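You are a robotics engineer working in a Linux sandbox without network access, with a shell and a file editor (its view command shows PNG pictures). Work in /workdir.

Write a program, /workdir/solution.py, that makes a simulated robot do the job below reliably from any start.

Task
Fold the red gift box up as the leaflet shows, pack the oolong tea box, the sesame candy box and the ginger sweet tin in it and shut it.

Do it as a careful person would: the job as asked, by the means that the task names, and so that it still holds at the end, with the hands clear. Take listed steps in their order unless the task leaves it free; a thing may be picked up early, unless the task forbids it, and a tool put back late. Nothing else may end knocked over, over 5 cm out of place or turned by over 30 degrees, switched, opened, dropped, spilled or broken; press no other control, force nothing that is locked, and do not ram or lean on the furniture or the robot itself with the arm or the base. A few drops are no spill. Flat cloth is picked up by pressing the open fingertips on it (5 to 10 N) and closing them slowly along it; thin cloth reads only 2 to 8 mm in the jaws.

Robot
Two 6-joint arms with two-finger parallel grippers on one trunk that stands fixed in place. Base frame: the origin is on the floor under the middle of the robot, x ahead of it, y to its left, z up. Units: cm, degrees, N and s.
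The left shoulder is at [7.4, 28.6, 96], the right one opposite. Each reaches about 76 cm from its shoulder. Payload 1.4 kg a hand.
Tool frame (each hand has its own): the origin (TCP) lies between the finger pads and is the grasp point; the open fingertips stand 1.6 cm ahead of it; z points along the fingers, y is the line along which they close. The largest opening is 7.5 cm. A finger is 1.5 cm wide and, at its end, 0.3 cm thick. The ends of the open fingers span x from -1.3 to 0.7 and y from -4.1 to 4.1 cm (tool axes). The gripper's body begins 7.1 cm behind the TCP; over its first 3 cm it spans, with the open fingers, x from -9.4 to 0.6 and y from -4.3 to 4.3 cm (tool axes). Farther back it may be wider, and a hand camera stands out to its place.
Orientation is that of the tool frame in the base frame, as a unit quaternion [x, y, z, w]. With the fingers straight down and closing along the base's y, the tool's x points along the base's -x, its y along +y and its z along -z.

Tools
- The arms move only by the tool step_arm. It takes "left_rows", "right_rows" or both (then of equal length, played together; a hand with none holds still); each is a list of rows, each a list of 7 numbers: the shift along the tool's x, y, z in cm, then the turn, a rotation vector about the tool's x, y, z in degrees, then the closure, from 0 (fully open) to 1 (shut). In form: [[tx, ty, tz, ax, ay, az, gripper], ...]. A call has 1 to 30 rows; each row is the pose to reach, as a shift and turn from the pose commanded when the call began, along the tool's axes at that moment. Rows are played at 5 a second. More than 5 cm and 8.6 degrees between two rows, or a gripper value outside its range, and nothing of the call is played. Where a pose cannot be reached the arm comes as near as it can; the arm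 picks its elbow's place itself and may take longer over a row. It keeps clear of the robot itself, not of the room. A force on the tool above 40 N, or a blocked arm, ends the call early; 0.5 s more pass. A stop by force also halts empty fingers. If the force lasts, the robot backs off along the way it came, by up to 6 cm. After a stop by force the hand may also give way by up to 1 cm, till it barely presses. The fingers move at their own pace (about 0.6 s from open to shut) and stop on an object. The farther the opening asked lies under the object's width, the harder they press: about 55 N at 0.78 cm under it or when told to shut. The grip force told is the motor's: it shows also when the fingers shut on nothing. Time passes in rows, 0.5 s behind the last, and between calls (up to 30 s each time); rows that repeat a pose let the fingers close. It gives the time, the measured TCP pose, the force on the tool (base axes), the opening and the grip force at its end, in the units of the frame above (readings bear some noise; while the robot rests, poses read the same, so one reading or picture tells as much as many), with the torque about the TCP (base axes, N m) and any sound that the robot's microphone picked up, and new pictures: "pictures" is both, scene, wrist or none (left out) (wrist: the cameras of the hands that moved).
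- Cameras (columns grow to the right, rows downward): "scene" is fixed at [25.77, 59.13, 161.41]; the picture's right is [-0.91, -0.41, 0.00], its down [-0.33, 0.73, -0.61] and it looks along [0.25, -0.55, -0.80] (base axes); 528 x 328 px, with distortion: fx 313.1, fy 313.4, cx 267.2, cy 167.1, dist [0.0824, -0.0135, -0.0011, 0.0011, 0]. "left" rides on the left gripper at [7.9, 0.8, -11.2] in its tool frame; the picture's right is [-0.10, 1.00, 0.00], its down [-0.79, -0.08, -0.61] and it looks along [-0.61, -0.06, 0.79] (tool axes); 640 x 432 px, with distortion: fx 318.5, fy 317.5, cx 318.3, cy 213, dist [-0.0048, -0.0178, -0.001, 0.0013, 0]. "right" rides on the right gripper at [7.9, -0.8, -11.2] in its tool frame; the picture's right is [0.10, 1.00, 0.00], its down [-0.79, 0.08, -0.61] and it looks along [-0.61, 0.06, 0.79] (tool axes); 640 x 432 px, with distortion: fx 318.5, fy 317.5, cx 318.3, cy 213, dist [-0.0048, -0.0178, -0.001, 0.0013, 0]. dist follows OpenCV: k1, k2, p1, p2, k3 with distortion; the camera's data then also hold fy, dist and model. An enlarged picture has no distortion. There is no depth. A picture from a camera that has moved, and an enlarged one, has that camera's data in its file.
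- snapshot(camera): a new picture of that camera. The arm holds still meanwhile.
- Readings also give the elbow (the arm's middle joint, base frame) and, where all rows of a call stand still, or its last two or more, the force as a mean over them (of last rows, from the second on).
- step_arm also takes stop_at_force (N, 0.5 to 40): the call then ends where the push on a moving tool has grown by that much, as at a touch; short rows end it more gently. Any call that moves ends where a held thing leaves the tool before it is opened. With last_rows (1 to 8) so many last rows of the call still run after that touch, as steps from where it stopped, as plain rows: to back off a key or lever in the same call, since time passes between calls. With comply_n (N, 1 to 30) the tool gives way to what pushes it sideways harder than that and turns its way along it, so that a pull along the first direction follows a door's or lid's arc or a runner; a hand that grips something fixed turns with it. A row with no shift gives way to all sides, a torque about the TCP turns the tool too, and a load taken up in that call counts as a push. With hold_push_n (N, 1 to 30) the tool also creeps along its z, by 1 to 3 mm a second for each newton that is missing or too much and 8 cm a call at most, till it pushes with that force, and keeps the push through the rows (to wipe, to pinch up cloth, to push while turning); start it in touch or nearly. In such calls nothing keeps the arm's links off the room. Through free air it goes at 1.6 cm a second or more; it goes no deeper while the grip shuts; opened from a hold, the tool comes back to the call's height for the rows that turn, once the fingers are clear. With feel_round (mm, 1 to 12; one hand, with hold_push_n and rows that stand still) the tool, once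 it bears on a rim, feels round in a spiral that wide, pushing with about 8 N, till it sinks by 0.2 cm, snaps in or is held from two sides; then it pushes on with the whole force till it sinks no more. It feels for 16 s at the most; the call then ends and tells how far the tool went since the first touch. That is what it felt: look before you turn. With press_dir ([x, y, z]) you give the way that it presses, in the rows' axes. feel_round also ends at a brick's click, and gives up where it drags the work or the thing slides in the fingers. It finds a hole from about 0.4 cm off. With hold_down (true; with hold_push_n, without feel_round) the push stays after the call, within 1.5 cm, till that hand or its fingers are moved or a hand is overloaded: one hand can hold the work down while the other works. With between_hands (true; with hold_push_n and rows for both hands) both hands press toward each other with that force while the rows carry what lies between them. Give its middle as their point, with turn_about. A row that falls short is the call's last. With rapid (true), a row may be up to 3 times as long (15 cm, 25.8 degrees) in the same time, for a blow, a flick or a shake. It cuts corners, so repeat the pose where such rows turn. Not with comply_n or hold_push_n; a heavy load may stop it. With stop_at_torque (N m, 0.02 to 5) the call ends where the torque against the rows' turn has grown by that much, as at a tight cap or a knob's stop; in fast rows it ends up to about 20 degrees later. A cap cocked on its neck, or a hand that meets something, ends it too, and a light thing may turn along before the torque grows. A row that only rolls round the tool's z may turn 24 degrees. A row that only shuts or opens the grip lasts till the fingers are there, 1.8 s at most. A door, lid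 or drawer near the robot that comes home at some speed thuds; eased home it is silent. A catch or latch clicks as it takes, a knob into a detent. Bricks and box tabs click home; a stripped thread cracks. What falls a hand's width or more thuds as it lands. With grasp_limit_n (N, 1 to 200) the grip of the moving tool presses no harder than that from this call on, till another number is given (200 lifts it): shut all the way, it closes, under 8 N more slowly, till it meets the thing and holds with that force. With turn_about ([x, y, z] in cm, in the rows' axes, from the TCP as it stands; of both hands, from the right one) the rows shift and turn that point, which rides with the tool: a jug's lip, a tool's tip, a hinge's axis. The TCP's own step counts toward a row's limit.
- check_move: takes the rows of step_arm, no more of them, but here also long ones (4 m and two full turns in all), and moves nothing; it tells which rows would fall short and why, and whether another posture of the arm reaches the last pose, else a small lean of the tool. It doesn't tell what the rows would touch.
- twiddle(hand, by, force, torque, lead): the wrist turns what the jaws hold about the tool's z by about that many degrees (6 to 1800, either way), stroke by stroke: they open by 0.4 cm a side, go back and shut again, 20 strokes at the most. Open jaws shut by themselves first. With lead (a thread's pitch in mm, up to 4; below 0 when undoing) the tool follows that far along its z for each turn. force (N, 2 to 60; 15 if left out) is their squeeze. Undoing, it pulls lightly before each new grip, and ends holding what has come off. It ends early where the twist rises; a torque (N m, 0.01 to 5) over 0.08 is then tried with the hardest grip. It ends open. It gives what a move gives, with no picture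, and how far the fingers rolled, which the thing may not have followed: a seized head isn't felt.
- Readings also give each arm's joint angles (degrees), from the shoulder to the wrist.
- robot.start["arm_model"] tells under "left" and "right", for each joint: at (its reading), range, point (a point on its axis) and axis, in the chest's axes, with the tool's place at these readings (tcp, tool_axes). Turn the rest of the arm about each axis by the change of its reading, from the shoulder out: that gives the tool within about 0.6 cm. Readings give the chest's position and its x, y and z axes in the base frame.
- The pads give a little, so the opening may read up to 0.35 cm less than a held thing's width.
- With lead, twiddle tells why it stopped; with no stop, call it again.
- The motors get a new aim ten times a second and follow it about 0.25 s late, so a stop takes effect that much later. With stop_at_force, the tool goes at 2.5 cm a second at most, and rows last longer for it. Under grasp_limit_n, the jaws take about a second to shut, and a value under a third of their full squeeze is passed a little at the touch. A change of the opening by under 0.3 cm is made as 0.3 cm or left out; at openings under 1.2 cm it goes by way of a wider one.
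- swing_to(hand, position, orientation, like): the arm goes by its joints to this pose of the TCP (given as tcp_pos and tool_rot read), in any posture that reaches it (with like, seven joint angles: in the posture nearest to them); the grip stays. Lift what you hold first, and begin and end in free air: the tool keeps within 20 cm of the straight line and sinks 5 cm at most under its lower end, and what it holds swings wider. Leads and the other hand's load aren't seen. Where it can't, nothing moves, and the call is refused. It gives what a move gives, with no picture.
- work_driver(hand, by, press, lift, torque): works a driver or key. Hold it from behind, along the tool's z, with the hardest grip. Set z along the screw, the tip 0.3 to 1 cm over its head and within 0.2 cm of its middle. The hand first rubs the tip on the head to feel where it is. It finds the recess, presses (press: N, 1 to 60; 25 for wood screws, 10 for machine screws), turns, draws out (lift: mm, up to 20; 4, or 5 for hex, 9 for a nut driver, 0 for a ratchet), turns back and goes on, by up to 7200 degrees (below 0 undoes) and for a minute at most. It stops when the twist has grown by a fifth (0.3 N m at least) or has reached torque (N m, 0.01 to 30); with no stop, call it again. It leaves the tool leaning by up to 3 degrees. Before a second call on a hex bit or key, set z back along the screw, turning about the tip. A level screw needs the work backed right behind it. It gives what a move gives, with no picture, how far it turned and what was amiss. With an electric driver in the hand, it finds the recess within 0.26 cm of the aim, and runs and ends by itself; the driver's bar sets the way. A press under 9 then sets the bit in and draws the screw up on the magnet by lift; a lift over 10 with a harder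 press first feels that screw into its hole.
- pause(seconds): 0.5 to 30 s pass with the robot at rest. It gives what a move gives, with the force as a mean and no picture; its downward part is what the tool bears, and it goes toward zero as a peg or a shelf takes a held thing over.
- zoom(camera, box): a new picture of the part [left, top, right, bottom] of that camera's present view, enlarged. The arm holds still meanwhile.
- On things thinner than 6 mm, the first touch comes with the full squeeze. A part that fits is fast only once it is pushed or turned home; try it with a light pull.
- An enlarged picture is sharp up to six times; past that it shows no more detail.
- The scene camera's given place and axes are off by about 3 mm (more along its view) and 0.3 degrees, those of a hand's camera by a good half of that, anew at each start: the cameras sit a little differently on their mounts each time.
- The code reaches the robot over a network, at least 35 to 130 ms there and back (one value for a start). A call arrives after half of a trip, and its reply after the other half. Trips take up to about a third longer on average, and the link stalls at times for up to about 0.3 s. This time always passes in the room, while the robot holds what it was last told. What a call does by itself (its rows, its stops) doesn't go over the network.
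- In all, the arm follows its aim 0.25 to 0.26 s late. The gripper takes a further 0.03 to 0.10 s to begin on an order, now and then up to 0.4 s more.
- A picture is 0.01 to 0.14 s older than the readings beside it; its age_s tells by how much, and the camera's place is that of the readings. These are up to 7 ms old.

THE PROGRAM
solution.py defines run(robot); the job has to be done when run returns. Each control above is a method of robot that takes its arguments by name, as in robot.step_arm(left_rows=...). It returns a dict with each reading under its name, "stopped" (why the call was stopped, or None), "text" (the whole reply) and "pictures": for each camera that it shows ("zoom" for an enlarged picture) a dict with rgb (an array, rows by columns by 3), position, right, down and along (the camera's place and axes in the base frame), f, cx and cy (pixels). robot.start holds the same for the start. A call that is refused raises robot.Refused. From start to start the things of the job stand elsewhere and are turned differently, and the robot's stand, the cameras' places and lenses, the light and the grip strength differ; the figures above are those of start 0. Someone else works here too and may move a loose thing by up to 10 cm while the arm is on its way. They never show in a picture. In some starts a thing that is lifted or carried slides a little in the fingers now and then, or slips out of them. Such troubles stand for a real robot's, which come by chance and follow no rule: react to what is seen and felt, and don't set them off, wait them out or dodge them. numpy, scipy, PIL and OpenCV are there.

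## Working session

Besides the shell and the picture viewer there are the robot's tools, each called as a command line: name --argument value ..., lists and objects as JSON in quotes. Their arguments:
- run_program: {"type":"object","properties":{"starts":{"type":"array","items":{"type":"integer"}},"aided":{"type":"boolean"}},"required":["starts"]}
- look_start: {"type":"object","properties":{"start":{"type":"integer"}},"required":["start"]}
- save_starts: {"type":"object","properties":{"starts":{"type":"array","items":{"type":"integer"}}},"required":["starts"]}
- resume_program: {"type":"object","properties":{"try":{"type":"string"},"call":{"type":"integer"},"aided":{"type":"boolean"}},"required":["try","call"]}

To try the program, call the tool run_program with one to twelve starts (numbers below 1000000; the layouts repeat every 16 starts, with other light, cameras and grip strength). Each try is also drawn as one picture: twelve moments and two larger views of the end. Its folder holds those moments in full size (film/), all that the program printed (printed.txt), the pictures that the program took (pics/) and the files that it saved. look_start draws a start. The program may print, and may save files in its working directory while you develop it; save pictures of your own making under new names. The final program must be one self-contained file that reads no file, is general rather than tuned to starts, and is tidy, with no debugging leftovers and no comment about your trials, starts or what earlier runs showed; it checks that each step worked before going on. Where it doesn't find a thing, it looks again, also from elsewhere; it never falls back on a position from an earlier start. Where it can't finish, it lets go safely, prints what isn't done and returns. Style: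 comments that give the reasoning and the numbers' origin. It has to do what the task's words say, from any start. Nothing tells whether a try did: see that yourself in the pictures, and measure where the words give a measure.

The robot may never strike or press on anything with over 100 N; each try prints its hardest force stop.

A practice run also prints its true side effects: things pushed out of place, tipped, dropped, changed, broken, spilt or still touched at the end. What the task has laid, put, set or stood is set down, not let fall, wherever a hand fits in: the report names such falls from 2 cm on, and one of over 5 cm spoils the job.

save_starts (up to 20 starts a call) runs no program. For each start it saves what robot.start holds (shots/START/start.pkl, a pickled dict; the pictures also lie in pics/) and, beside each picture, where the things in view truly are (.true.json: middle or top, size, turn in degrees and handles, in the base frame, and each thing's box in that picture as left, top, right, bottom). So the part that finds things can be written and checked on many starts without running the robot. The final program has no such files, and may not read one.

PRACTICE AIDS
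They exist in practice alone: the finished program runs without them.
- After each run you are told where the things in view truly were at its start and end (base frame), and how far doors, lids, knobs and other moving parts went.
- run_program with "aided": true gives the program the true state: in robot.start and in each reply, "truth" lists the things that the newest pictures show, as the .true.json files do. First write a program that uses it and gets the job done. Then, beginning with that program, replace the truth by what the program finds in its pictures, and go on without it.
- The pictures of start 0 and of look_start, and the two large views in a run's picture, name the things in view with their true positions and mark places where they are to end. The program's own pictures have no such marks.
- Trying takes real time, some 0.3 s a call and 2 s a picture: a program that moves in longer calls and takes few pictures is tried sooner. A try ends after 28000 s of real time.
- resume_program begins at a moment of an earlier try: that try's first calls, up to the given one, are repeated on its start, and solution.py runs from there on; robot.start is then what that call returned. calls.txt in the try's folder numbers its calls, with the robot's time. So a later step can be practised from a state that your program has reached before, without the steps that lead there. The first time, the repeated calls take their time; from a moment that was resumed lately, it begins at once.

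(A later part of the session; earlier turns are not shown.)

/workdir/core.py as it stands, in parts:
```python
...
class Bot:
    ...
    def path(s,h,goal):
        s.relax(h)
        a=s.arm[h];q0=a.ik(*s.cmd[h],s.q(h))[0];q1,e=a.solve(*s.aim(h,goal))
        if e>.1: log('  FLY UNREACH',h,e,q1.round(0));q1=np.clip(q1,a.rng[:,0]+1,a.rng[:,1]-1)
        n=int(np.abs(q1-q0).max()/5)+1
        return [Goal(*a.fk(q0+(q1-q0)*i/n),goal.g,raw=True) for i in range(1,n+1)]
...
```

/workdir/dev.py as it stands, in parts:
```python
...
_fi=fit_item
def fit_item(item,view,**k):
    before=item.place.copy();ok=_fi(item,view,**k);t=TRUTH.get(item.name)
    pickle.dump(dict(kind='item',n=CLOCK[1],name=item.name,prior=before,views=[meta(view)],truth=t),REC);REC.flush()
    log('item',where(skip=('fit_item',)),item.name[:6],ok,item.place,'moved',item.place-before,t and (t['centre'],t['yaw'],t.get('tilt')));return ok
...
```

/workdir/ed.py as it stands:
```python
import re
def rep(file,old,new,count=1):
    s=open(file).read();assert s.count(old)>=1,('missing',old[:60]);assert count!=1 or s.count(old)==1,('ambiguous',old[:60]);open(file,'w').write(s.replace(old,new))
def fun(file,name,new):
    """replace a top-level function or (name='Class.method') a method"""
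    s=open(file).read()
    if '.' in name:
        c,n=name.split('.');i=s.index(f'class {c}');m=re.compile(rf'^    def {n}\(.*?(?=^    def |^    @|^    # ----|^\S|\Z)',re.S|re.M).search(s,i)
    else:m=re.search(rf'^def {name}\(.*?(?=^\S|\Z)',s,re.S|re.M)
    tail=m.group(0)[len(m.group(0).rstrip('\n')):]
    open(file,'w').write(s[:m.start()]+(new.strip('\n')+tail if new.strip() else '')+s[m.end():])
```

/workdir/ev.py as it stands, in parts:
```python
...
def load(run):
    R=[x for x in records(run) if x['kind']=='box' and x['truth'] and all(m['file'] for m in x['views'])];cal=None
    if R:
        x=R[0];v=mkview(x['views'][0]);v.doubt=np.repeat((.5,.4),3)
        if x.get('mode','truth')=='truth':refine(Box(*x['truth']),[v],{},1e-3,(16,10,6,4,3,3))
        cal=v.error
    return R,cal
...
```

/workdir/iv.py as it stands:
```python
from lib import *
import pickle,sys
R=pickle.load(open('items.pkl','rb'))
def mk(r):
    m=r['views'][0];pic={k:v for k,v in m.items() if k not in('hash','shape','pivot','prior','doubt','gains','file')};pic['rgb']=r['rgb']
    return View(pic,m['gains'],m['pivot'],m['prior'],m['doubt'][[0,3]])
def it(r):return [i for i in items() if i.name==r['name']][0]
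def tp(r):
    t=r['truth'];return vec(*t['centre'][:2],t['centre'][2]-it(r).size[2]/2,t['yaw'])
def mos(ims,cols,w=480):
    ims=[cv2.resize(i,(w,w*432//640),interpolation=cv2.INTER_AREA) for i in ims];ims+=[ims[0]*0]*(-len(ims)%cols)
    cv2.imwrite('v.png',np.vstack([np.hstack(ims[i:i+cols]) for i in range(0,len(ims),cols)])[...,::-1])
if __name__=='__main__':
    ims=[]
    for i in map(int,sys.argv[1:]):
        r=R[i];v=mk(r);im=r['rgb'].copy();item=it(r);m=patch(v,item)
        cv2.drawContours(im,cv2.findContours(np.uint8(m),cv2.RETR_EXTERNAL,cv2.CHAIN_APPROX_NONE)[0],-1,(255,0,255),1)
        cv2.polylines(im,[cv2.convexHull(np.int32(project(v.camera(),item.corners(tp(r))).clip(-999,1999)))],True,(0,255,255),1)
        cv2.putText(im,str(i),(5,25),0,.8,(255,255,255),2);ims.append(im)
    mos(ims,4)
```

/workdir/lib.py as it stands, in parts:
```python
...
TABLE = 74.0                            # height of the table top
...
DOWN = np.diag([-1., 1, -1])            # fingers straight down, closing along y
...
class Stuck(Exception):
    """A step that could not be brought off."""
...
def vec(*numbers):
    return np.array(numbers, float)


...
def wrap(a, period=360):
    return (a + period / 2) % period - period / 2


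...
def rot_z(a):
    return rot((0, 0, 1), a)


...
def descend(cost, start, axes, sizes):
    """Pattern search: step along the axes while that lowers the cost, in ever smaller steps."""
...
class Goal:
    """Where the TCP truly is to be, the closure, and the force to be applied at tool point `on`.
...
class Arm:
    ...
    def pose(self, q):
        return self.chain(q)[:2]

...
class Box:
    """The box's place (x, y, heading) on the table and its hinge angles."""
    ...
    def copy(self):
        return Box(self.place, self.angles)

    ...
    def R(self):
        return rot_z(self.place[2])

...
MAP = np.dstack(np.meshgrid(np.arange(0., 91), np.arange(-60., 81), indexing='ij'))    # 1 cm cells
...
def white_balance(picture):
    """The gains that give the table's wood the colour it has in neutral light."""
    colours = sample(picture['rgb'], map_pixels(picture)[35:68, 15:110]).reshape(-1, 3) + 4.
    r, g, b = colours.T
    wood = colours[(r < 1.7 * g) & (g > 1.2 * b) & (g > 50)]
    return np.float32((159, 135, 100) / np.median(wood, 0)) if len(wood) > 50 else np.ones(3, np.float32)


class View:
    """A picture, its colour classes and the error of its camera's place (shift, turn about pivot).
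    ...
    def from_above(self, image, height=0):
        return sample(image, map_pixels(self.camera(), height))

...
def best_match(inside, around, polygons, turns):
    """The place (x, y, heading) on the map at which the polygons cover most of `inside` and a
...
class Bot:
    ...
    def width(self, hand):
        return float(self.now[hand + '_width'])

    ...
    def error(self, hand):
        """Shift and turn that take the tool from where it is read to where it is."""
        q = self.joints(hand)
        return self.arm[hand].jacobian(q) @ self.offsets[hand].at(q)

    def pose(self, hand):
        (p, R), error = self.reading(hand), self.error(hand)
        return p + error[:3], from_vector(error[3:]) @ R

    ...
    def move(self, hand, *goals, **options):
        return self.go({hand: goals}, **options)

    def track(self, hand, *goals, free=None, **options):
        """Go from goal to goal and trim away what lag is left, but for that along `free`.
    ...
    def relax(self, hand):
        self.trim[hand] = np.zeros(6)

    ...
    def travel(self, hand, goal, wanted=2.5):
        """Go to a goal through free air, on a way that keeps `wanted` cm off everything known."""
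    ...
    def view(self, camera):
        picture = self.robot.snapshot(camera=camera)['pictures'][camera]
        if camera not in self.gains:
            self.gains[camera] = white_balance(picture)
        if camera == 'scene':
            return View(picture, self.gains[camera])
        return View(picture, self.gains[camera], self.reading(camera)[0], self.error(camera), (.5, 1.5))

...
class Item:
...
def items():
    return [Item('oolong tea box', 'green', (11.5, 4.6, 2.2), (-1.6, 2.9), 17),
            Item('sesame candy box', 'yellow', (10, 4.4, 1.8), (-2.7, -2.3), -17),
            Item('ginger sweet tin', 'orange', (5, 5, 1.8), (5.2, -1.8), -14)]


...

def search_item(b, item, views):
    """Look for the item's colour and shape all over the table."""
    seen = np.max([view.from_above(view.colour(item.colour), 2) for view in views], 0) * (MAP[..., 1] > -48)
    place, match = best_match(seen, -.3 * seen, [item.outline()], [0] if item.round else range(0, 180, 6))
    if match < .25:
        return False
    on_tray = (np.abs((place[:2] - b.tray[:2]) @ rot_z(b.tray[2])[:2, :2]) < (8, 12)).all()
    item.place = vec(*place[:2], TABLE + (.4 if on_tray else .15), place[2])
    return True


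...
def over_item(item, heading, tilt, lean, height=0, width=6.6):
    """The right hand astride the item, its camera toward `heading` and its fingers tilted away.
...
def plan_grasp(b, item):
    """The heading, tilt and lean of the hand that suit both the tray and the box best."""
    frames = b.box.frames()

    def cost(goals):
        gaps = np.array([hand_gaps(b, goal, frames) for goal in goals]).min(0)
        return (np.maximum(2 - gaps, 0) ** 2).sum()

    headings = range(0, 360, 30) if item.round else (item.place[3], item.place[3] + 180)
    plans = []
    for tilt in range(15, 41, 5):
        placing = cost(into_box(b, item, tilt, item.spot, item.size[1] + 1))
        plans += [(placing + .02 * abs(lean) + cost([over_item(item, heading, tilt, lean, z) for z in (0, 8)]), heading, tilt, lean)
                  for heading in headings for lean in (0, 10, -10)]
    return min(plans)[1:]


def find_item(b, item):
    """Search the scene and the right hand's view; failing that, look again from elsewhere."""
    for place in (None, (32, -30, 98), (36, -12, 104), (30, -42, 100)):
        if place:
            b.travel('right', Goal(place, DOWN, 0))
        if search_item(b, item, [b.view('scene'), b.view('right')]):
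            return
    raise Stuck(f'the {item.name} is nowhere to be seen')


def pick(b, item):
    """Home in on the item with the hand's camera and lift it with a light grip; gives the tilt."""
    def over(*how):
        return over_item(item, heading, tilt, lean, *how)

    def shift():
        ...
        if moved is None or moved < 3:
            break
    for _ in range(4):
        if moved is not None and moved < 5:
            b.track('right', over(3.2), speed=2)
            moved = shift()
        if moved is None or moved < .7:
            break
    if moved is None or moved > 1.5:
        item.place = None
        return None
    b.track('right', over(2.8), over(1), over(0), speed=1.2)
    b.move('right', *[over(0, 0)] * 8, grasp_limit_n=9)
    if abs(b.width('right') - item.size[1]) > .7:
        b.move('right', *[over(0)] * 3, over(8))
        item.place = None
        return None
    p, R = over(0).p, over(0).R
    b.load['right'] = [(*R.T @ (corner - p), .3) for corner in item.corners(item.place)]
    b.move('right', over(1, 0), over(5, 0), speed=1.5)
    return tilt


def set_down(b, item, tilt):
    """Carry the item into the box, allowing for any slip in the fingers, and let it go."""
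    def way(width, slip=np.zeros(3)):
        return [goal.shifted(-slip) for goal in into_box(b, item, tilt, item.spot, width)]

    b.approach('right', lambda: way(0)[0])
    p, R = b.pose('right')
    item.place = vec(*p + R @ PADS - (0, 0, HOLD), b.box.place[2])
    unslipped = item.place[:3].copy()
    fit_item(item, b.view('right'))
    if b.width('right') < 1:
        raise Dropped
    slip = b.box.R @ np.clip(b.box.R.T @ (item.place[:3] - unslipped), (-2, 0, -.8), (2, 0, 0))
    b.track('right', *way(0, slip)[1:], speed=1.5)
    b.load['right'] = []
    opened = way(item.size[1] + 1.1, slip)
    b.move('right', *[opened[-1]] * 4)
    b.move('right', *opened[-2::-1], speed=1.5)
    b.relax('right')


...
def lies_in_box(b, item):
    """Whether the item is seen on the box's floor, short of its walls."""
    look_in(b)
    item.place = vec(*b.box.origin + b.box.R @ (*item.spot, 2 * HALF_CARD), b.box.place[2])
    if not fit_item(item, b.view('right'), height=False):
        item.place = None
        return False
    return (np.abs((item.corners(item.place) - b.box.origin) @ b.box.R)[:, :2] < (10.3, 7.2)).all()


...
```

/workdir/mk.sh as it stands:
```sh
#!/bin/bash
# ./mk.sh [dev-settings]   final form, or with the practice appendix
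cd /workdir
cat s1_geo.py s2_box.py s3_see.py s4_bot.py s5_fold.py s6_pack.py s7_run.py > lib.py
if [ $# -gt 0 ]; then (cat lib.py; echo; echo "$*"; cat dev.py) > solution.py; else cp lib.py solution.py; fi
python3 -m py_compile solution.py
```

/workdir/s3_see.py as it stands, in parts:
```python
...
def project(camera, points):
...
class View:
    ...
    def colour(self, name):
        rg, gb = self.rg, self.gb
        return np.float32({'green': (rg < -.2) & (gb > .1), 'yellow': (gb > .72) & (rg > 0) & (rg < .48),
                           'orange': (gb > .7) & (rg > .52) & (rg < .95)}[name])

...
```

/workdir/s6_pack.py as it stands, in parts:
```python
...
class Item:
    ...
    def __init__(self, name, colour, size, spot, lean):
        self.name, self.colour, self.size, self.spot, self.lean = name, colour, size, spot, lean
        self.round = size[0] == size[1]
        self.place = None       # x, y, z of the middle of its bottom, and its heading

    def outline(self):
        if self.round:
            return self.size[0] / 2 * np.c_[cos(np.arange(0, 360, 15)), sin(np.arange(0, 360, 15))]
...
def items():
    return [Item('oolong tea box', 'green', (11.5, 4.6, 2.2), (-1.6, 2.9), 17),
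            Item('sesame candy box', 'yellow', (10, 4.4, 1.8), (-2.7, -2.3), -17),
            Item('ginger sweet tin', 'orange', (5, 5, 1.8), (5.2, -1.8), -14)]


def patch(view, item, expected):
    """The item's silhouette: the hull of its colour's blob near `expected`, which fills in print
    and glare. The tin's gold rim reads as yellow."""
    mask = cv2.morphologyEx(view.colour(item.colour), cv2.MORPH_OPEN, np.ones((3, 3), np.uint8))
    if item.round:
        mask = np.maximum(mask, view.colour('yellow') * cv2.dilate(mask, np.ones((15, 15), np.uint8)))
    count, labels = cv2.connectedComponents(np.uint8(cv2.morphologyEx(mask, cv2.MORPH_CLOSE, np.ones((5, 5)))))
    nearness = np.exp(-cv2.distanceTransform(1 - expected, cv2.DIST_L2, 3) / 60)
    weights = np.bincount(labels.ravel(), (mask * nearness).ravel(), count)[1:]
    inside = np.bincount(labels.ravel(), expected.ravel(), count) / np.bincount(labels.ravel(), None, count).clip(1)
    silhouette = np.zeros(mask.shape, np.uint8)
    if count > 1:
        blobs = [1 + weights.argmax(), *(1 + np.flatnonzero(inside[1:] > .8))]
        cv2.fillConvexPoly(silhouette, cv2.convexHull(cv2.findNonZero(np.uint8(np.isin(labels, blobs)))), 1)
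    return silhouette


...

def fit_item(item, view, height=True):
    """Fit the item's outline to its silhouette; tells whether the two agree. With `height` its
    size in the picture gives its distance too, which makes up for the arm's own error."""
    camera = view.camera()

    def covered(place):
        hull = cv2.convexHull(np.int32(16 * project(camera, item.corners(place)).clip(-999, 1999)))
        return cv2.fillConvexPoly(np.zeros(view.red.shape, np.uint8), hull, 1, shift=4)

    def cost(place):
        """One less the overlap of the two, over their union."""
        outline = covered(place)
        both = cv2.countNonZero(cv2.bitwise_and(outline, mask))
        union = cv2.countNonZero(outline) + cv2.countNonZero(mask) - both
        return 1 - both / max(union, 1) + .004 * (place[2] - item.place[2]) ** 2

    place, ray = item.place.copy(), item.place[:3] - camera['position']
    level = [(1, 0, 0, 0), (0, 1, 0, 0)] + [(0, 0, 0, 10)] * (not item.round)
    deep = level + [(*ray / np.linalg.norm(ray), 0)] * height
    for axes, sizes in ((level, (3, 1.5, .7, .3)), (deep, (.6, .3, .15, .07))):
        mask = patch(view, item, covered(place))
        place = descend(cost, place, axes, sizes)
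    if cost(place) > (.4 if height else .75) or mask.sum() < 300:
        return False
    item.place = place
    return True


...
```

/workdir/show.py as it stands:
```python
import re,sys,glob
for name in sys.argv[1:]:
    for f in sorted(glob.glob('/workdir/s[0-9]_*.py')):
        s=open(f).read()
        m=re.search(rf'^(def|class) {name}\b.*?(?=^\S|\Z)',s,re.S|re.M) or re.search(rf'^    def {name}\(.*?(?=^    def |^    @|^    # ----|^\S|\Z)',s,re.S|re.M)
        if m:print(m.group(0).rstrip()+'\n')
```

View /workdir/v.png

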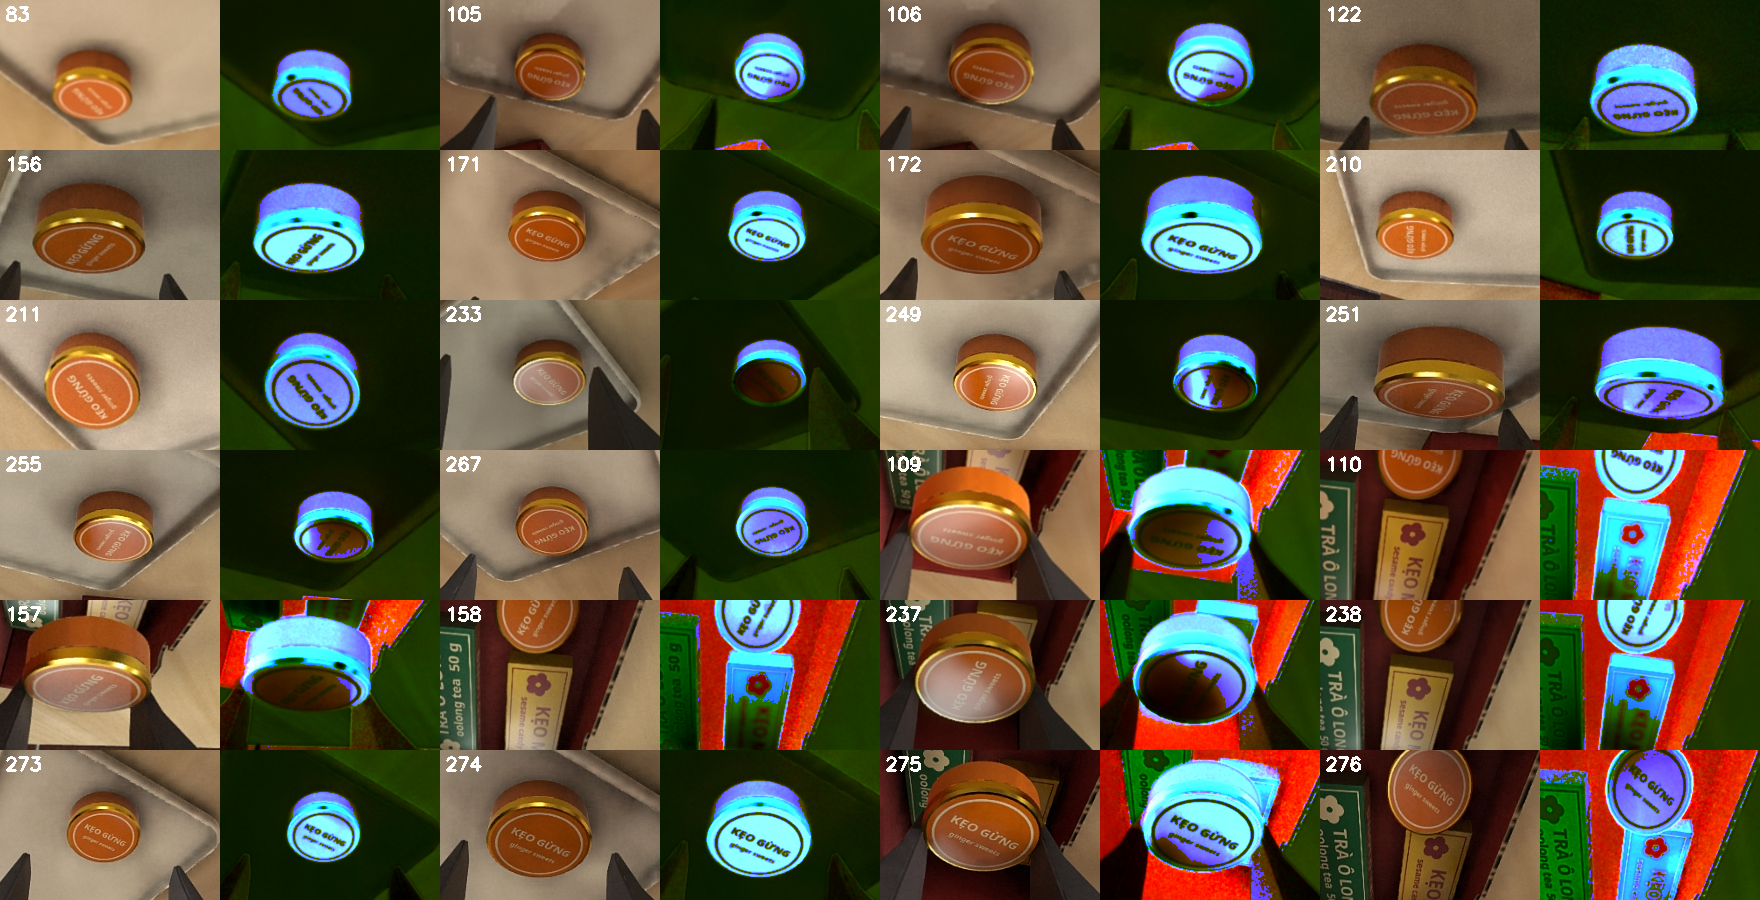

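```bash
cd /workdir; python3 show.py tray_gap best_match find_blank find_tray descend 2>/dev/null; cat s7_run.py; python3 - <<'E'
import pickle,numpy as np,glob
from lib import *
np.set_printoptions(precision=1,suppress=True)
for s in (64,65,66,68,69,71,72,73,74):
    fs=sorted(glob.glob(f'runs/085_start{s}/step1[12].pkl'))
    st,M,box,g,goal,tr,ck=pickle.load(open(fs[-1],'rb'))
    B=tr['red gift box'];R=rot_z(B['yaw'])
    print(s,[((R.T@(np.array(tr[k]['centre'])-B['centre']))[:2].round(1).tolist(),round(wrap(tr[k]['yaw']-B['yaw'],180))) for k in tr if k[:3] in('ool','ses','gin')],[ (tr[k]['centre'],tr[k]['yaw'],tr[k]['size']) for k in tr if 'tray' in k],st['tray'])
E
```

```text
def tray_gap(tray, S):
    """Room to the tray (16 x 24 cm) with the things on it, which reach 2.6 cm above the table."""
    beside = np.maximum(np.abs((S[:, :2] - tray[:2]) @ rot_z(tray[2])[:2, :2]) - (8, 12), 0)
    above = np.maximum(S[:, 2] - TABLE - 2.8, 0)
    return (np.hypot(np.linalg.norm(beside, axis=1), above) - S[:, 3]).min()

def best_match(inside, around, polygons, turns):
    """The place (x, y, heading) on the map at which the polygons cover most of `inside` and a
    2 cm rim round them most of `around`, and that sum for each square cm of the polygons."""
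    best = (None, -np.inf)
    for turn in turns:
        shape = np.zeros((320, 320), np.uint8)      # drawn four times finer than the map
        for polygon in polygons:
            cv2.fillConvexPoly(shape, np.int32(4 * (polygon @ rot_z(turn)[1::-1, :2].T) + 162), 1)
        shape, wider = (cv2.resize(np.float32(image), (80, 80), interpolation=cv2.INTER_AREA)
                        for image in (shape, cv2.dilate(shape, np.ones((17, 17), np.uint8))))
        score = sum(cv2.filter2D(np.float32(image), -1, kernel, borderType=cv2.BORDER_CONSTANT)
                    for image, kernel in ((inside, shape), (around, wider - shape)))
        score = score[15:70] / shape.sum()          # beyond x = 70 stands the leaflet
        i, j = np.unravel_index(score.argmax(), score.shape)
        if score[i, j] > best[1]:
            best = vec(*MAP[15 + i, j], turn), score[i, j]
    return best

def find_blank(b):
    """Search the whole table for the flat blank, then fit it and the hands' cameras to its edges."""
    views = [b.view(camera) for camera in ('scene', *END)]
    card = sum(weight * view.from_above(view.red - view.wood) for weight, view in zip((1, .3, .3), views))
    place, match = best_match(card, np.maximum(-card, 0), OUTLINE.values(), range(-180, 180, 3))
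    if match < .4:
        return False
    b.box = Box((*place[:2], wrap(place[2] + 60) - 60))     # turns are counted from the usual -60
    refine(b.box, views[:1], {}, 2, (6, 4, 3))
    views[0] = b.zoom(b.box.corners())
    refine(b.box, views, {}, 1, (36, 24, 16, 10, 6, 4, 3, 3))
    for hand, view in zip(END, views[1:]):
        b.learn(hand, view)
    return True

def find_tray(b, views):
    """The tray is a 16 x 24 cm gap in the wood that holds the green, yellow and orange things."""
    wood = np.max([view.from_above(view.wood, 1) for view in views], 0)
    things = np.max([view.from_above(view.colour(c), 2) for view in views for c in ('green', 'yellow', 'orange')], 0)
    red = np.max([view.from_above(view.red) for view in views], 0)
    table = (MAP[..., 0] > b.edge) & (MAP[..., 1] > -48)
    place, match = best_match(np.where(table, 3 * things - wood - red, -1), wood * table / 2, [rectangle(16, 24)], range(0, 180, 4))
    return place if match > .3 else None

def descend(cost, start, axes, sizes):
    """Pattern search: step along the axes while that lowers the cost, in ever smaller steps."""
    best = np.array(start, float)
    least = cost(best)
    for size in sizes:
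        while True:
            trials = [best + k * size * np.array(axis) for axis in axes for k in (1, -1)]
            costs = [cost(trial) for trial in trials]
            if min(costs) >= least:
                break
            least, best = min(costs), trials[np.argmin(costs)]
    return best


# -------------------------------------------------------------------------------------- the job

def job():
    """The leaflet's order: long walls, then ears and side wall at each end, then the lid."""
    return [('lay the blank out', lay_out),
            ('raise the front wall', front_wall),
            ('raise the back wall', back_wall),
            *[(f'{what} on the {hand}', step, hand) for hand in ('right', 'left')
              for what, step in (('fold the ears in', end_ears), ('lock the side wall', end_wall))],
            ("fold the lid's tuck flap", fold_tuck),
            ('set the box ready for packing', make_ready),
            *[(f'pack the {item.name}', pack, item) for item in items()],
            *[(f"fold the lid's {hand} wing", fold_wing, hand) for hand in END],
            ('shut the lid', shut)]


def hands_off(b):
    """Let go of the box and take both hands away."""
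    b.grip = None
    for hand in END:
        if b.pose(hand)[0][2] < TABLE + 20:
            b.back_off(hand)
    b.park(*END)


def carry_out(b, step, *arguments):
    """Each step goes by what it sees of the box, so after a stop it can simply be begun again."""
    for _ in range(2):
        try:
            return step(b, *arguments)
        except (Bumped, b.robot.Refused):
            hands_off(b)
            if b.box:
                b.see(*END, moved=3)
    step(b, *arguments)


def run(robot):
    b, steps = Bot(robot), job()
    try:
        while steps:
            carry_out(b, *steps[0][1:])
            steps.pop(0)
        print('The box is folded, packed and shut.')
    except (Stuck, Bumped, robot.Refused) as trouble:
        reason = trouble if isinstance(trouble, Stuck) else 'an arm is stopped again and again'
        print(f'Giving up: {reason}. Not done: ' + '; '.join(step[0] for step in steps) + '.')
        try:
            hands_off(b)
        except (Bumped, robot.Refused):
            print('The hands could not be drawn back all the way.')
64 [([-1.7, 3.4], -1), ([-2.2, -3.1], 1), ([39.1, 27.2], 68)] [([48.3, -30.6, 74.7], 125.0, [16.0, 24.0, 1.4])] [ 49. -31. 124.]
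65 [([-1.5, 3.7], 1), ([-2.4, -2.6], 0), ([6.0, -2.1], 79)] [([48.1, -16.5, 74.7], 16.0, [16.0, 24.0, 1.4])] [ 48. -17.  16.]
66 [([-2.1, 3.5], -1), ([-3.3, -2.6], 1), ([36.2, 28.5], -42)] [([42.8, -26.3, 74.7], -164.0, [16.0, 24.0, 1.4])] [ 43. -27.  16.]
68 [([-1.3, 3.8], 1), ([-2.5, -3.0], 3), ([5.7, -2.0], -23)] [([49.9, -21.5, 74.7], 97.0, [16.0, 24.0, 1.4])] [ 49. -23. 100.]
69 [([-1.6, 3.6], 1), ([-2.4, -3.3], 0), ([5.3, -2.5], 39)] [([44.6, -31.5, 74.7], 6.0, [16.0, 24.0, 1.4])] [ 40. -29.   4.]
71 [([-1.6, 3.3], 0), ([-2.4, -3.2], 1), ([40.0, 18.8], 68)] [([41.2, -26.8, 74.7], 124.0, [16.0, 24.0, 1.4])] [ 39. -25. 136.]
72 [([-1.0, 3.5], 2), ([-2.5, -2.8], -1), ([6.0, -2.1], -17)] [([40.2, -17.4, 74.7], 104.0, [16.0, 24.0, 1.4])] [ 40. -18. 104.]
73 [([-1.8, 3.5], 2), ([-2.3, -2.9], 0), ([24.3, 7.8], -9)] [([39.9, -17.7, 74.7], 48.0, [16.0, 24.0, 1.4])] [ 40. -17.  48.]
74 [([-1.2, 3.1], 0), ([-2.6, -3.4], 1), ([30.2, 9.9], -52)] [([34.3, -26.4, 74.7], 6.0, [16.0, 24.0, 1.4])] [ 33. -28.   8.]
```

```bash
cd /workdir; cp s6_pack.py old/s6_085.py; cat > /tmp/e1.py <<'E'
from ed import *
rep('s3_see.py',"""'orange': (gb > .7) & (rg > .52) & (rg < .95)}[name])""","""'orange': (rg > .48) & (gb > .44 + .4 * np.maximum(rg - .62, 0))}[name])""")
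rep('s6_pack.py',"""        self.place = None       # x, y, z of the middle of its bottom, and its heading
""","""        self.place = None       # x, y, z of the middle of its bottom, and its heading
        self.level = None       # the height of what it lies on
        self.missed = []        # places at which the hand's camera has not found it
""")
rep('s6_pack.py',"(10, 4.4, 1.8), (-2.7, -2.3), -17)","(10, 4.4, 1.8), (-3.3, -2.2), -17)")
fun('s6_pack.py','patch','''def patch(view, item, expected):
    """The item's silhouette: the hull of its colour's blob near `expected`, which fills in print
    and glare. The tin's gold rim reads as yellow."""
    mask = cv2.morphologyEx(view.colour(item.colour), cv2.MORPH_OPEN, np.ones((3, 3), np.uint8))
    if item.round:
        mask = np.maximum(mask, view.colour('yellow') * cv2.dilate(mask, np.ones((15, 15), np.uint8)))
    count, labels = cv2.connectedComponents(np.uint8(cv2.morphologyEx(mask, cv2.MORPH_CLOSE, np.ones((5, 5)))))
    nearness = np.exp(-cv2.distanceTransform(1 - expected, cv2.DIST_L2, 3) / 60)
    weights = np.bincount(labels.ravel(), (mask * nearness).ravel(), count)[1:]
    inside = np.bincount(labels.ravel(), expected.ravel(), count) / np.bincount(labels.ravel(), None, count).clip(1)
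    silhouette = np.zeros(mask.shape, np.uint8)
    if count > 1:
        blobs = [1 + weights.argmax(), *(1 + np.flatnonzero(inside[1:] > .8))]
        cv2.fillConvexPoly(silhouette, cv2.convexHull(cv2.findNonZero(np.uint8(np.isin(labels, blobs)))), 1)
    return silhouette
''')
fun('s6_pack.py','fit_item','''def fit_item(item, view, play=.9):
    """Fit the item's outline to its silhouette; tells whether the two agree. Its size in the picture
    gives its height too, within `play` cm of the expected, which makes up for the arm's own error."""
    camera = view.camera()

    def covered(points):
        hull = cv2.convexHull(np.int32(16 * project(camera, points).clip(-999, 1999)))
        return cv2.fillConvexPoly(np.zeros(view.red.shape, np.uint8), hull, 1, shift=4)

    def cost(place):
        """One less the overlap of the two, over their union. Glare may hide the top's colour."""
        corners = item.corners(place)
        outline, top = covered(corners), covered(corners[len(corners) // 2:])
        both, glare = cv2.countNonZero(outline & mask), cv2.countNonZero(top & ~mask)
        union = cv2.countNonZero(outline) + cv2.countNonZero(mask) - both - .8 * glare
        off = abs(place[2] - item.level)
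        return 1 - both / max(union, 1) + .01 * off ** 2 + max(off - play, 0)

    place, ray = item.place.copy(), item.place[:3] - camera['position']
    flat = [(1, 0, 0, 0), (0, 1, 0, 0)] + [(0, 0, 0, 10)] * (not item.round)
    for axes, sizes in ((flat, (3, 1.5, .7, .3)), (flat + [(*ray / np.linalg.norm(ray), 0)], (.6, .3, .15, .07))):
        mask = patch(view, item, covered(item.corners(place)))
        place = descend(cost, place, axes, sizes)
    if cost(place) > (.4 if play else .75) or mask.sum() < 300:
        return False
    item.place = place
    return True
''')
E
python3 /tmp/e1.py; ./mk.sh >/dev/null; cat > iv3.py <<'E'
from iv import *
np.set_printoptions(precision=1,suppress=True)
from multiprocessing import Pool
def f(i):
    r=R[i]
    if r['rgb'] is None or not r['truth']:return None
    v=mk(r);item=it(r);t=tp(r);kind='hand' if t[2]>80 else 'box' if t[1]>0 else 'tray'
    item.place=r['prior'].copy()
    if kind=='tray':
        if np.linalg.norm(item.place[:2]-t[:2])>9:return None
        item.place=t+(.7,-1,0,0)
    item.level=item.place[2];ok=fit_item(item,v,0 if kind=='box' else .9);d=item.place-t;d[3]=0 if item.round else wrap(d[3],180)
    return i,r['run'][-2:],r['name'][:2],kind,ok,d
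out=[x for x in Pool(8).map(f,[i for i,r in enumerate(R) if '085' in r['run']]) if x]
for n in('oo','se','gi'):
  for k in('tray','hand','box'):
    a=[x for x in out if x[2]==n and x[3]==k];D=np.array([x[5] for x in a if x[4]])
    print(n,k,len(a),'fail',[x[0] for x in a if not x[4]],'mean',D.mean(0),'sd',D.std(0))
    if n=='gi':print('   ',' '.join('%d/%s%s'%(x[0],x[1],x[5][:3]) for x in a if x[4] and (k!='tray' or x[0]%2)).replace('  ',' '))
E
python3 iv3.py
```

```text
oo tray 25 fail [160, 161, 162] mean [-0.4 -0.7  0.   0.1] sd [1.3 1.2 0.3 1.3]
oo hand 9 fail [] mean [ 0.4 -0.1  0.  -0.3] sd [0.4 0.3 0.1 1.8]
oo box 9 fail [] mean [ 0.7 -0.  -0.  -0.7] sd [0.4 0.7 0.  1.3]
se tray 24 fail [] mean [-0.5 -0.8  0.1  1.1] sd [1.4 1.1 0.3 2.8]
se hand 9 fail [] mean [ 0.2 -0.3  0.1  1.4] sd [0.3 0.3 0.1 1.2]
se box 9 fail [] mean [ 0.1 -0.4  0.   0.1] sd [0.2 0.4 0.  2.7]
gi tray 85 fail [] mean [-0.1 -0.7 -0.4  0. ] sd [0.4 1.1 0.3 0. ]
    83/64[-1. -2.6 -0.8] 87/64[ 0.4 0.1 -0.6] 89/64[-1.1 -3. -0.9] 93/64[ 0.8 0.3 -0.9] 105/65[ 0.2 -0.2 -0.4] 107/65[ 0.2 -0.2 -0.5] 121/66[-0. -1.6 -0.1] 123/66[-0.2 -1.8 -0.3] 125/66[-0.2 -1.9 -0.4] 127/66[-0.2 -1.4 0. ] 129/66[-0.2 -1.6 -0.1] 131/66[-0.2 -2. -0.4] 133/66[-0.3 -1.9 -0.4] 135/66[-0.3 -2.2 -0.6] 137/66[-0.2 -1.9 -0.4] 139/66[-0.2 -1.6 -0.1] 141/66[-0.1 -1.8 -0.4] 143/66[-0.2 -1.7 -0.2] 145/66[-0.2 -1.5 -0.1] 155/68[ 0.2 -1.6 -0.6] 171/69[ 0.4 -0.8 -0.5] 173/69[ 0.3 -0.9 -0.5] 175/69[ 0.1 -0.7 -0.1] 177/69[-0.6 1.3 -0.7] 179/69[ 0.1 -1. -0.3] 181/69[-0.7 1.7 -0.9] 183/69[ 0.3 -1. -0.6] 185/69[ 0.3 -0.8 -0.5] 187/69[ 0. -0.5 -0.2] 189/69[ 0.1 -0.8 -0.2] 211/71[-1. -0.8 -0.2] 213/71[-0.9 -0.8 -0.1] 215/71[-0.9 -0.9 -0.3] 233/72[ 0.3 0.6 -0.9] 235/72[ 0.2 -0.8 -0.3] 249/73[ 0.4 1.4 -0.9] 251/73[-0.1 0.6 -0.2] 253/73[-0.3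 0.7 -0.1] 255/73[ 0.4 1.2 -0.7] 257/73[ 0.4 1.2 -0.7] 267/74[ 0.  0.1 -0.2] 271/74[-0.1 -0.1 -0.1] 273/74[-0.1 -0.8 -0.3]
gi hand 5 fail [] mean [ 0.3 -0.4 -0.   0. ] sd [0.4 0.4 0.3 0. ]
    109/65[ 0.7 -0.6 0. ] 157/68[ 0.7 -0.8 -0. ] 190/69[-0.1 0.3 0.1] 237/72[ 0.3 -0.4 -0.6] 275/74[-0.2 -0.8 0.4]
gi box 5 fail [] mean [ 0.5  0.5 -0.2  0. ] sd [0.4 0.5 0.4 0. ]
    110/65[0.9 0.4 0. ] 158/68[ 0.7 -0.4 0. ] 191/69[-0. 1. 0.] 238/72[0.9 0.5 0. ] 276/74[-0.  1. -0.9]
```

```bash
cd /workdir; cat > /tmp/e2.py <<'E'
from ed import *
rep('s6_pack.py',"(5, 5, 1.8), (5.2, -1.8), -14)","(4.9, 4.9, 1.8), (5.1, -1.7), -14)")
fun('s6_pack.py','search_item','''def off_rim(tray, points):
    """How far points lie outside the tray's rim; negative on the tray."""
    return (np.abs((points[..., :2] - tray[:2]) @ rot_z(tray[2])[:2, :2]) - (8, 12)).max(-1)


def search_item(b, item, views, reach):
    """Look for the item's colour and shape on the table, up to `reach` cm from the tray."""
    beside_box = (np.abs((MAP - b.box.place[:2]) @ b.box.R[:2, :2]) > (12, 8)).any(2)
    where = (MAP[..., 0] > b.edge + 1) & (MAP[..., 1] > -48) & (off_rim(b.tray, MAP) < reach) & beside_box
    for place in item.missed:
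        where &= np.linalg.norm(MAP - place[:2], axis=2) > 5
    seen = np.max([view.from_above(view.colour(item.colour), 2) for view in views], 0) * where
    place, match = best_match(seen, -.3 * seen, [item.outline()], [0] if item.round else range(0, 180, 6))
    if match < .25:
        return False
    item.place = vec(*place[:2], TABLE + (.4 if off_rim(b.tray, place) < 0 else .15), place[2])
    item.level = item.place[2]
    return True
''')
fun('s6_pack.py','find_item','''def find_item(b, item):
    """Search the scene and the right hand's view; failing that, look again from elsewhere."""
    x, y = b.tray[:2]
    lookouts = [(min(x, 46) - 9, y, 100), (32, -30, 98), (36, -12, 104), (30, -42, 100)]
    for place in (None, *lookouts):
        if place:
            b.travel('right', Goal(place, DOWN, 0))
        views = [b.view('scene'), b.view('right')]
        if any(search_item(b, item, views, reach) for reach in ((1, 12, 40) if place else (1,))):
            return
    if not item.missed:
        raise Stuck(f'the {item.name} is nowhere to be seen')
    item.missed = []
    find_item(b, item)
''')
rep('s6_pack.py',"""        plans += [(placing + .02 * abs(lean) + cost([over_item(item, heading, tilt, lean, z) for z in (0, 8)]), heading, tilt, lean)
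                  for heading in headings for lean in (0, 10, -10)]
""","""        for heading, lean in itertools.product(headings, (0, 10, -10)):
            goals = [over_item(item, heading, tilt, lean, z) for z in (0, 8)]
            tips = goals[0].p + np.outer((3.7, -3.7), goals[0].R[:, 1])     # must not land on the tray's rim
            on_rim = max(3 - np.abs(off_rim(b.tray, tips) + .3).min(), 0)
            plans.append((placing + cost(goals) + .02 * abs(lean) + .7 * on_rim ** 2, heading, tilt, lean))
""")
rep('s6_pack.py',"""    if moved is None or moved > 1.5:
        item.place = None
        return None
    b.track('right', over(2.8), over(1), over(0), speed=1.2)
    b.move('right', *[over(0, 0)] * 8, grasp_limit_n=9)
    if abs(b.width('right') - item.size[1]) > .7:
""","""    if moved is None or moved > 1.5:
        item.missed += [item.place] * (moved is None)
        item.place = None
        return None
    b.track('right', over(2.8), over(1), over(0), speed=1.2)
    if b.pose('right')[0][2] < over(0).p[2] + .8:       # else a finger has landed on something
        b.move('right', *[over(0, 0)] * 8, grasp_limit_n=9)
    if abs(b.width('right') - item.size[1]) > .7:
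        b.relax('right')
""")
rep('s6_pack.py',"""    unslipped = item.place[:3].copy()
""","""    unslipped, item.level = item.place[:3].copy(), item.place[2]
""")
rep('s6_pack.py',"""    if not fit_item(item, b.view('right'), height=False):""","""    item.level = item.place[2]
    if not fit_item(item, b.view('right'), play=0):""")
rep('dev.py',"def fit_item(item,view,**k):","def fit_item(item,view,**k):")
E
python3 /tmp/e2.py; head -30 s1_geo.py; ./mk.sh >/dev/null
cat > t10.py <<'E'
from lib import *
import pickle,glob,json,os
from PIL import Image
np.set_printoptions(precision=1,suppress=True)
class B:pass
for s in (64,65,66,68,69,70,71,72,73,74):
  txt=''
  for k,item in enumerate(items()):
    f=f'runs/085_start{s}/step{9+k}.pkl'
    if not os.path.exists(f):continue
    st,M,box,g,goal,tr,ck=pickle.load(open(f,'rb'));b=B();b.__dict__.update(st);b.box=Box(*box)
    p=sorted(glob.glob(f'runs/085_start{s}/pics/*scene.png'),key=lambda x:(lambda n:abs(n-ck[1]-1))(int(os.path.basename(x).split('_')[0])))[0]
    v=View(dict(st['scene'],rgb=np.array(Image.open(p).convert('RGB'))),st['gains']['scene'])
    r=[reach for reach in (1,12,40) if search_item(b,item,[v],reach)];search_item(b,item,[v],r[0] if r else 1)
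    t=tr[item.name];txt+=f"{os.path.basename(p)[:4]}{ck[1]} {r} {item.place is not None and np.r_[item.place[:2]-t['centre'][:2],wrap(item.place[3]-t['yaw'],180)*(not item.round)]} | "
  print(s,txt)
E
python3 t10.py
```

```text
"""Fold a flat roll-end gift box, pack three things in it and shut it.

Box frame: the origin is the middle of the box's floor on the table, X runs along the box's length
(to the right, seen from the front wall), Y toward the lid and Z up. A hinge reads 0 when flat and
90 when folded as in the finished box. Lengths are in cm, angles in degrees and forces in N.

Creased card springs back: a crease held at an angle a for half a minute keeps about two thirds of
(a - 15), so every panel that has to stand by itself is folded to about 150.
"""
import re

import cv2
import numpy as np
from scipy.optimize import least_squares
from scipy.spatial.transform import Rotation

TABLE = 74.0                            # height of the table top
END = {'left': -1, 'right': 1}          # sign of X at the end of the box that a hand works on
OTHER = {'left': 'right', 'right': 'left'}
BASE = {'left': np.array([6., 30]), 'right': np.array([6., -30])}   # each arm's first axis
TIP = np.array([0, 0, 1.6])             # end of the fingers in the tool frame
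DOWN = np.diag([-1., 1, -1])            # fingers straight down, closing along y
JAWS = 7.5                              # largest opening
STIFFNESS = np.array([80, 80, 80, 10, 10, 10.])   # N m/rad: three large and three small motors


class Stuck(Exception):
    """A step that could not be brought off."""


64 635_633 [1, 12, 40] [-0.4  0.2  1. ] | 663_662 [1, 12, 40] [-0.3  0.6  1. ] | 705_696 [] False | 
65 788_780 [40] [-27.9 -19.9 -71. ] | 815_820 [1, 12, 40] [-2.7  0.8 79. ] | 840_851 [] False | 
66 715_705 [1, 12, 40] [-0.7  0.   2. ] | 738_733 [] False | 779_768 [] False | 
68 776_774 [1, 12, 40] [ 0.6 -0.3 -1. ] | 824_802 [1, 12, 40] [  0.9  -0.3 -13. ] | 824_836 [] False | 
69 675_669 [1, 12, 40] [ 3.5  0.4 79. ] | 716_715 [] False | 762_747 [] False | 
70 780_767 [40] [-34.6 -31.1 -24. ] | 
71 750_718 [1, 12, 40] [-0.1  0.5 -4. ] | 750_750 [1, 12, 40] [ 0.1 -0.2  2. ] | 794_780 [1, 12, 40] [0.4 0.1 0. ] | 
72 729_695 [] False | 746_752 [1, 12, 40] [ 0.5 -0.4  4. ] | 769_780 [1, 12, 40] [-0.2  0.4  0. ] | 
73 791_757 [] False | 791_788 [1, 12, 40] [ 1.1  4.7 84. ] | 835_819 [1, 12, 40] [ 0.   1.6 -0. ] | 
74 790_791 [] False | 837_819 [1, 12, 40] [-0.4  0.6  1. ] | 837_847 [] False | 
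```

```bash
cd /workdir; sed -i 's/^import re$/import itertools\nimport re/' s1_geo.py; ./mk.sh > /dev/null; ls runs/085_start64/pics | sed -n '300,312p' | tr '\n' ' '; cat > t10.py <<'E'
from lib import *
import pickle,glob,json,os
np.set_printoptions(precision=1,suppress=True)
class B:pass
for d in sorted(glob.glob('shots/*'),key=lambda x:int(x[6:]))[:32]:
    st=pickle.load(open(d+'/start.pkl','rb'));pic=st['pictures']['scene'];v=View(pic,white_balance(pic));b=B()
    T={t['name']:t for t in (lambda j:j if isinstance(j,list) else j['things'])(json.load(open(glob.glob(d+'/**/*scene*true.json',recursive=True)[0])))}
    tr=[t for k,t in T.items() if 'tray' in k][0];b.tray=vec(*tr['centre'][:2],tr['yaw']);b.edge=17;b.box=Box((40,12,-122));txt=''
    for item in items():
        r=[reach for reach in (1,12,40) if search_item(b,item,[v],reach)];search_item(b,item,[v],r[0] if r else 1);t=T.get(item.name)
        txt+=f"{len(r)} {item.place is not None and t and np.r_[item.place[:2]-t['centre'][:2],wrap(item.place[3]-t['yaw'],180)*(not item.round)]} | "
    print(d[6:],txt)
E
python3 t10.py
```

```text
511_left.png 512_right.json 512_right.png 513_scene.json 513_scene.png 515_zoom.json 515_zoom.png 516_left.json 516_left.png 517_scene.json 517_scene.png 519_left.json 519_left.png 0 3 [-0.4  1.2  1. ] | 3 [-0.2  0.6  1. ] | 3 [1.1 1.1 0. ] | Traceback (most recent call last):
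  File "/workdir/t10.py", line 8, in <module>
    tr=[t for k,t in T.items() if 'tray' in k][0];b.tray=vec(*tr['centre'][:2],tr['yaw']);b.edge=17;b.box=Box((40,12,-122));txt=''
       ~~~~~~~~~~~~~~~~~~~~~~~~~~~~~~~~~~~~~~~^^^
IndexError: list index out of range
```

```bash
cd /workdir; python3 show.py fold_wing fold_flap twist_tuck fold_tuck astride on_lid close_lid shut
```

```text
def fold_wing(b, hand):
    def wing(angle, *how, **more):
        return on_wing(b, hand, angle, *how, lid=lid, **more)

    keys = [(hand, on_wing(b, hand, a, radius=r)) for a, r in ((-10, 8.5), (60, 4), (150, 4))]
    keys += [(h, Grip.pose(b.box, h, True)) for h in END]
    hold(b, OTHER[hand], b.best_place((42.5, 12, -91), keys), wide=True)
    lid = b.angle('lid')
    fold_flap(b, hand, hand + ' lid wing', wing,
              lambda a: [wing(a - 10, radius=8.5), wing(a - 14, radius=7), wing(a - 20)], ['lid'])
    b.park(hand)

def fold_flap(b, hand, flap, touch, entry, parents):
    """Push a flap round to 150 with a shut fingertip and hold it, till it stays at 90 by itself.

    touch(angle, push, back) is the fingertip on the flap, entry(angle) the way to it from outside.
    """
    def measure(angle, spread):
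        b.see(hand, guess={flap: (angle, spread), **{name: (b.angle(name), 4) for name in parents}})
        return b.angle(flap)

    def lag(goal):
        p, R = b.pose(hand)
        return np.linalg.norm(goal.p + goal.R @ TIP - p - R @ TIP)

    def stroke(b, target, lower):
        def on(angle, push=0):
            return touch(angle, push, 0).shifted((0, 0, -lower * ramp(angle, (40, 0), (90, 1))))

        b.approach(hand, lambda: entry(b.angle(flap))[0], flap)
        b.move(hand, *entry(b.angle(flap))[1:], speed=2)
        for aim in np.arange(148, min(b.angle(flap), 100) - 8, -11)[::-1]:
            b.track(hand, on(aim, 1), speed=1.5)
            if lag(on(aim)) > 3:    # the flap has jammed, and more force would only bend its wall
                break
        reached = measure(min(range(-20, 170, 4), key=lambda a: lag(on(a))) - 3, 30)
        for _ in range(3):
            if not 100 < reached < target:
                break
            aim += min(15, target + 2 - reached)
            b.track(hand, on(aim, 1), speed=1)
            reached = measure(reached + 5, 8)
        b.relax(hand)
        if reached > 100:
            b.wait(25)
            b.move(hand, *[on(a) for a in (*np.arange(aim - 12, 60, -12), 60)], speed=1.5)
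            b.move(hand, touch(60, 0, 7), touch(60, 0, 8).shifted((0, 0, 4)))
        else:
            b.back_off(hand, 8)
        measure(88 if reached > 100 else reached, 15)
        return reached > 100

    # Only a flap that has been held overfolded is taken to stay where it is seen. A tip that has
    # slipped over its rounded corner takes it lower down the next time.
    target, lower, held = 149, 0, True
    for _ in range(6):
        if held and b.angle(flap) >= 86.5:
            return
        held = attempt(b, hand, stroke, target, lower)
        target, lower = (target + 3, lower) if held else (target, min(lower + .5, 1) * (b.angle(flap) > 45))
    if b.angle(flap) < 85:
        raise Stuck(f'the {flap} does not stay folded')

def twist_tuck(b):
    lid, tuck = b.angle('back wall', 'lid'), b.angle('tuck flap')
    b.approach('left', lambda: on_tuck(b, lid, tuck, 11, .4))
    b.track('left', on_tuck(b, lid, tuck, 8.5, .4), on_tuck(b, lid, tuck, 4.1, .4), speed=2)
    b.move('left', *[on_tuck(b, lid, tuck)] * 2, grasp_limit_n=45)
    if b.width('left') > .08:
        b.track('left', *[on_tuck(b, *angles) for angles in np.linspace((lid, tuck), (56, 101), 9)[1:]], speed=1.5)
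        b.wait(25)
        b.relax('left')
        lid, tuck = 77, 58
        b.move('left', on_tuck(b, 64, 82), on_tuck(b, 72, 66), on_tuck(b, lid, tuck), speed=1.5)
    b.move('left', *[on_tuck(b, lid, tuck, closure=.55)] * 2)
    b.move('left', on_tuck(b, lid, tuck, 10, .55), speed=2)
    b.see('left', guess={'lid': (lid - b.angle('back wall'), 8), 'tuck flap': (tuck, 15)})

def fold_tuck(b):
    """Fold the tuck flap while bending the lid back, which opens the box for packing. The flap is
    left springy (about 58): its push on the front wall is what will keep the lid shut."""
    hold(b, 'right', wide=True)
    for _ in range(4):
        attempt(b, 'left', twist_tuck)
        if b.angle('tuck flap') > 45 and b.angle('lid') < -4:
            b.park('left')
            return
    raise Stuck('the tuck flap does not stay folded')

def astride(b, lid, tuck, force=(0, 0), width=JAWS, back=0):
    """The left hand astride the tuck's crease, its front finger 3.7 cm down the flap's outer face."""
    R = rot_x(ramp(lid + tuck, (137, 17), (180, 6), (195, 0), (215, -9), (276, 48))) @ rot_y(-27) @ DOWN
    angles, closure = {'lid': lid - b.angle('back wall'), 'tuck flap': tuck}, closure_for(width)
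    place = b.box.point('tuck flap', (0, TUCK_CREASE + 3.7, -.2 - back), angles)
    return b.at(place, R, closure, finger(R, (0, 1, 0), closure), (0, *force))

def on_lid(b, lid, press, tilt, width=JAWS, back=0):
    """The left hand's rear finger on the lid, near the tuck's crease."""
    R, closure = rot_x(tilt) @ rot_y(-27) @ DOWN, closure_for(width)
    place = b.box.point('lid', (0, 23, -.2 - back), {'lid': lid - b.angle('back wall')})
    return b.at(place, R, closure, finger(R, (0, -1, 0), closure), (0, 0, -press))

def close_lid(b):
    """The flap only passes behind the front wall when it is folded beyond 105. So lid and flap are
    held as a V between the fingers, which also leaves no net push that would slide the box."""
    def pushing(lid, tuck, push, width=JAWS):
        return astride(b, lid, tuck, (-push * sin(lid + tuck), push * cos(lid + tuck)), width)

    lid, tuck = b.angle('back wall', 'lid'), b.angle('tuck flap')
    gain = ramp(lid, (80, 1), (130, 0))     # a lid that leans forward already has no room to follow
    b.approach('left', lambda: astride(b, lid, tuck, back=3))
    b.move('left', astride(b, lid, tuck, back=1), speed=2)
    way = zip((0, 1, 2, 5, 8, 10), (*np.linspace(tuck, 94, 4), 101, 106), (1, 3, 4, 5, 6, 6))
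    b.track('left', *[pushing(lid + gain * more, t, push) for more, t, push in way], speed=1)
    b.move('left', *[pushing(lid + gain * 10, 106, 6, width) for width in (6.8, 6.1, 5.4, 4.7)], speed=1)
    way = ((13, 108, 4.4), (17, 112, 4.1), (21, 115, 4.1))
    b.track('left', *[astride(b, lid + gain * more, t, (1, -6), width) for more, t, width in way], speed=1)
    way = [*np.arange(142, lid + gain * 21 + 2, -6)[::-1], 147]
    b.track('left', *[astride(b, a, 115, (0, ramp(a, (100, -6), (150, -4))), 4.1) for a in way], speed=1)
    b.see('left', guess={'lid': (50, 15), 'tuck flap': (122, 20)}, moved=2)
    if b.angle('tuck flap') > 104:
        b.track('left', *[astride(b, a, 115, (0, -4), 4.1) for a in (152, 156, 159)], speed=1)
        # Turning the hand upright about the rear fingertip lets the flap spring against the wall.
        b.move('left', *[on_lid(b, 160, 5, *how) for how in ((42, 4.4), (35, 4.9), (29, 5.8), (22, JAWS))], speed=1)
        way = ((164, 6), (169, 7), (174, 8), (179, 9), (181, 14))
        b.track('left', *[on_lid(b, a, press, ramp(a, (160, 22), (180, 10))) for a, press in way], speed=1, free=True)
        b.wait(30)      # the lid's crease sets while it is held down
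        b.relax('left')
        b.move('left', *[on_lid(b, 178, 0, 10, back=back) for back in (0, 2, 8)], speed=1)
    else:
        p, R = b.pose('left')
        b.move('left', *[Goal(p, R, 0)] * 3)
        b.back_off('left', 10)
    b.see('left', guess={'lid': (88, 30), 'tuck flap': (90, 20)}, moved=2)

def shut(b):
    keys = [('left', astride(b, *angles, back=back)) for *angles, back in ((79, 58, 3), (100, 115, 0), (159, 115, 0))]
    place = b.best_place((41, 11, -92), keys + [(h, Grip.pose(b.box, h, True)) for h in ('left',)])
    hold(b, 'left', place, wide=True)
    let_go(b)
    for _ in range(4):
        attempt(b, 'left', close_lid)
        if b.angle('lid') > 83:
            b.park('left')
            return
    raise Stuck('the lid does not stay shut')
```

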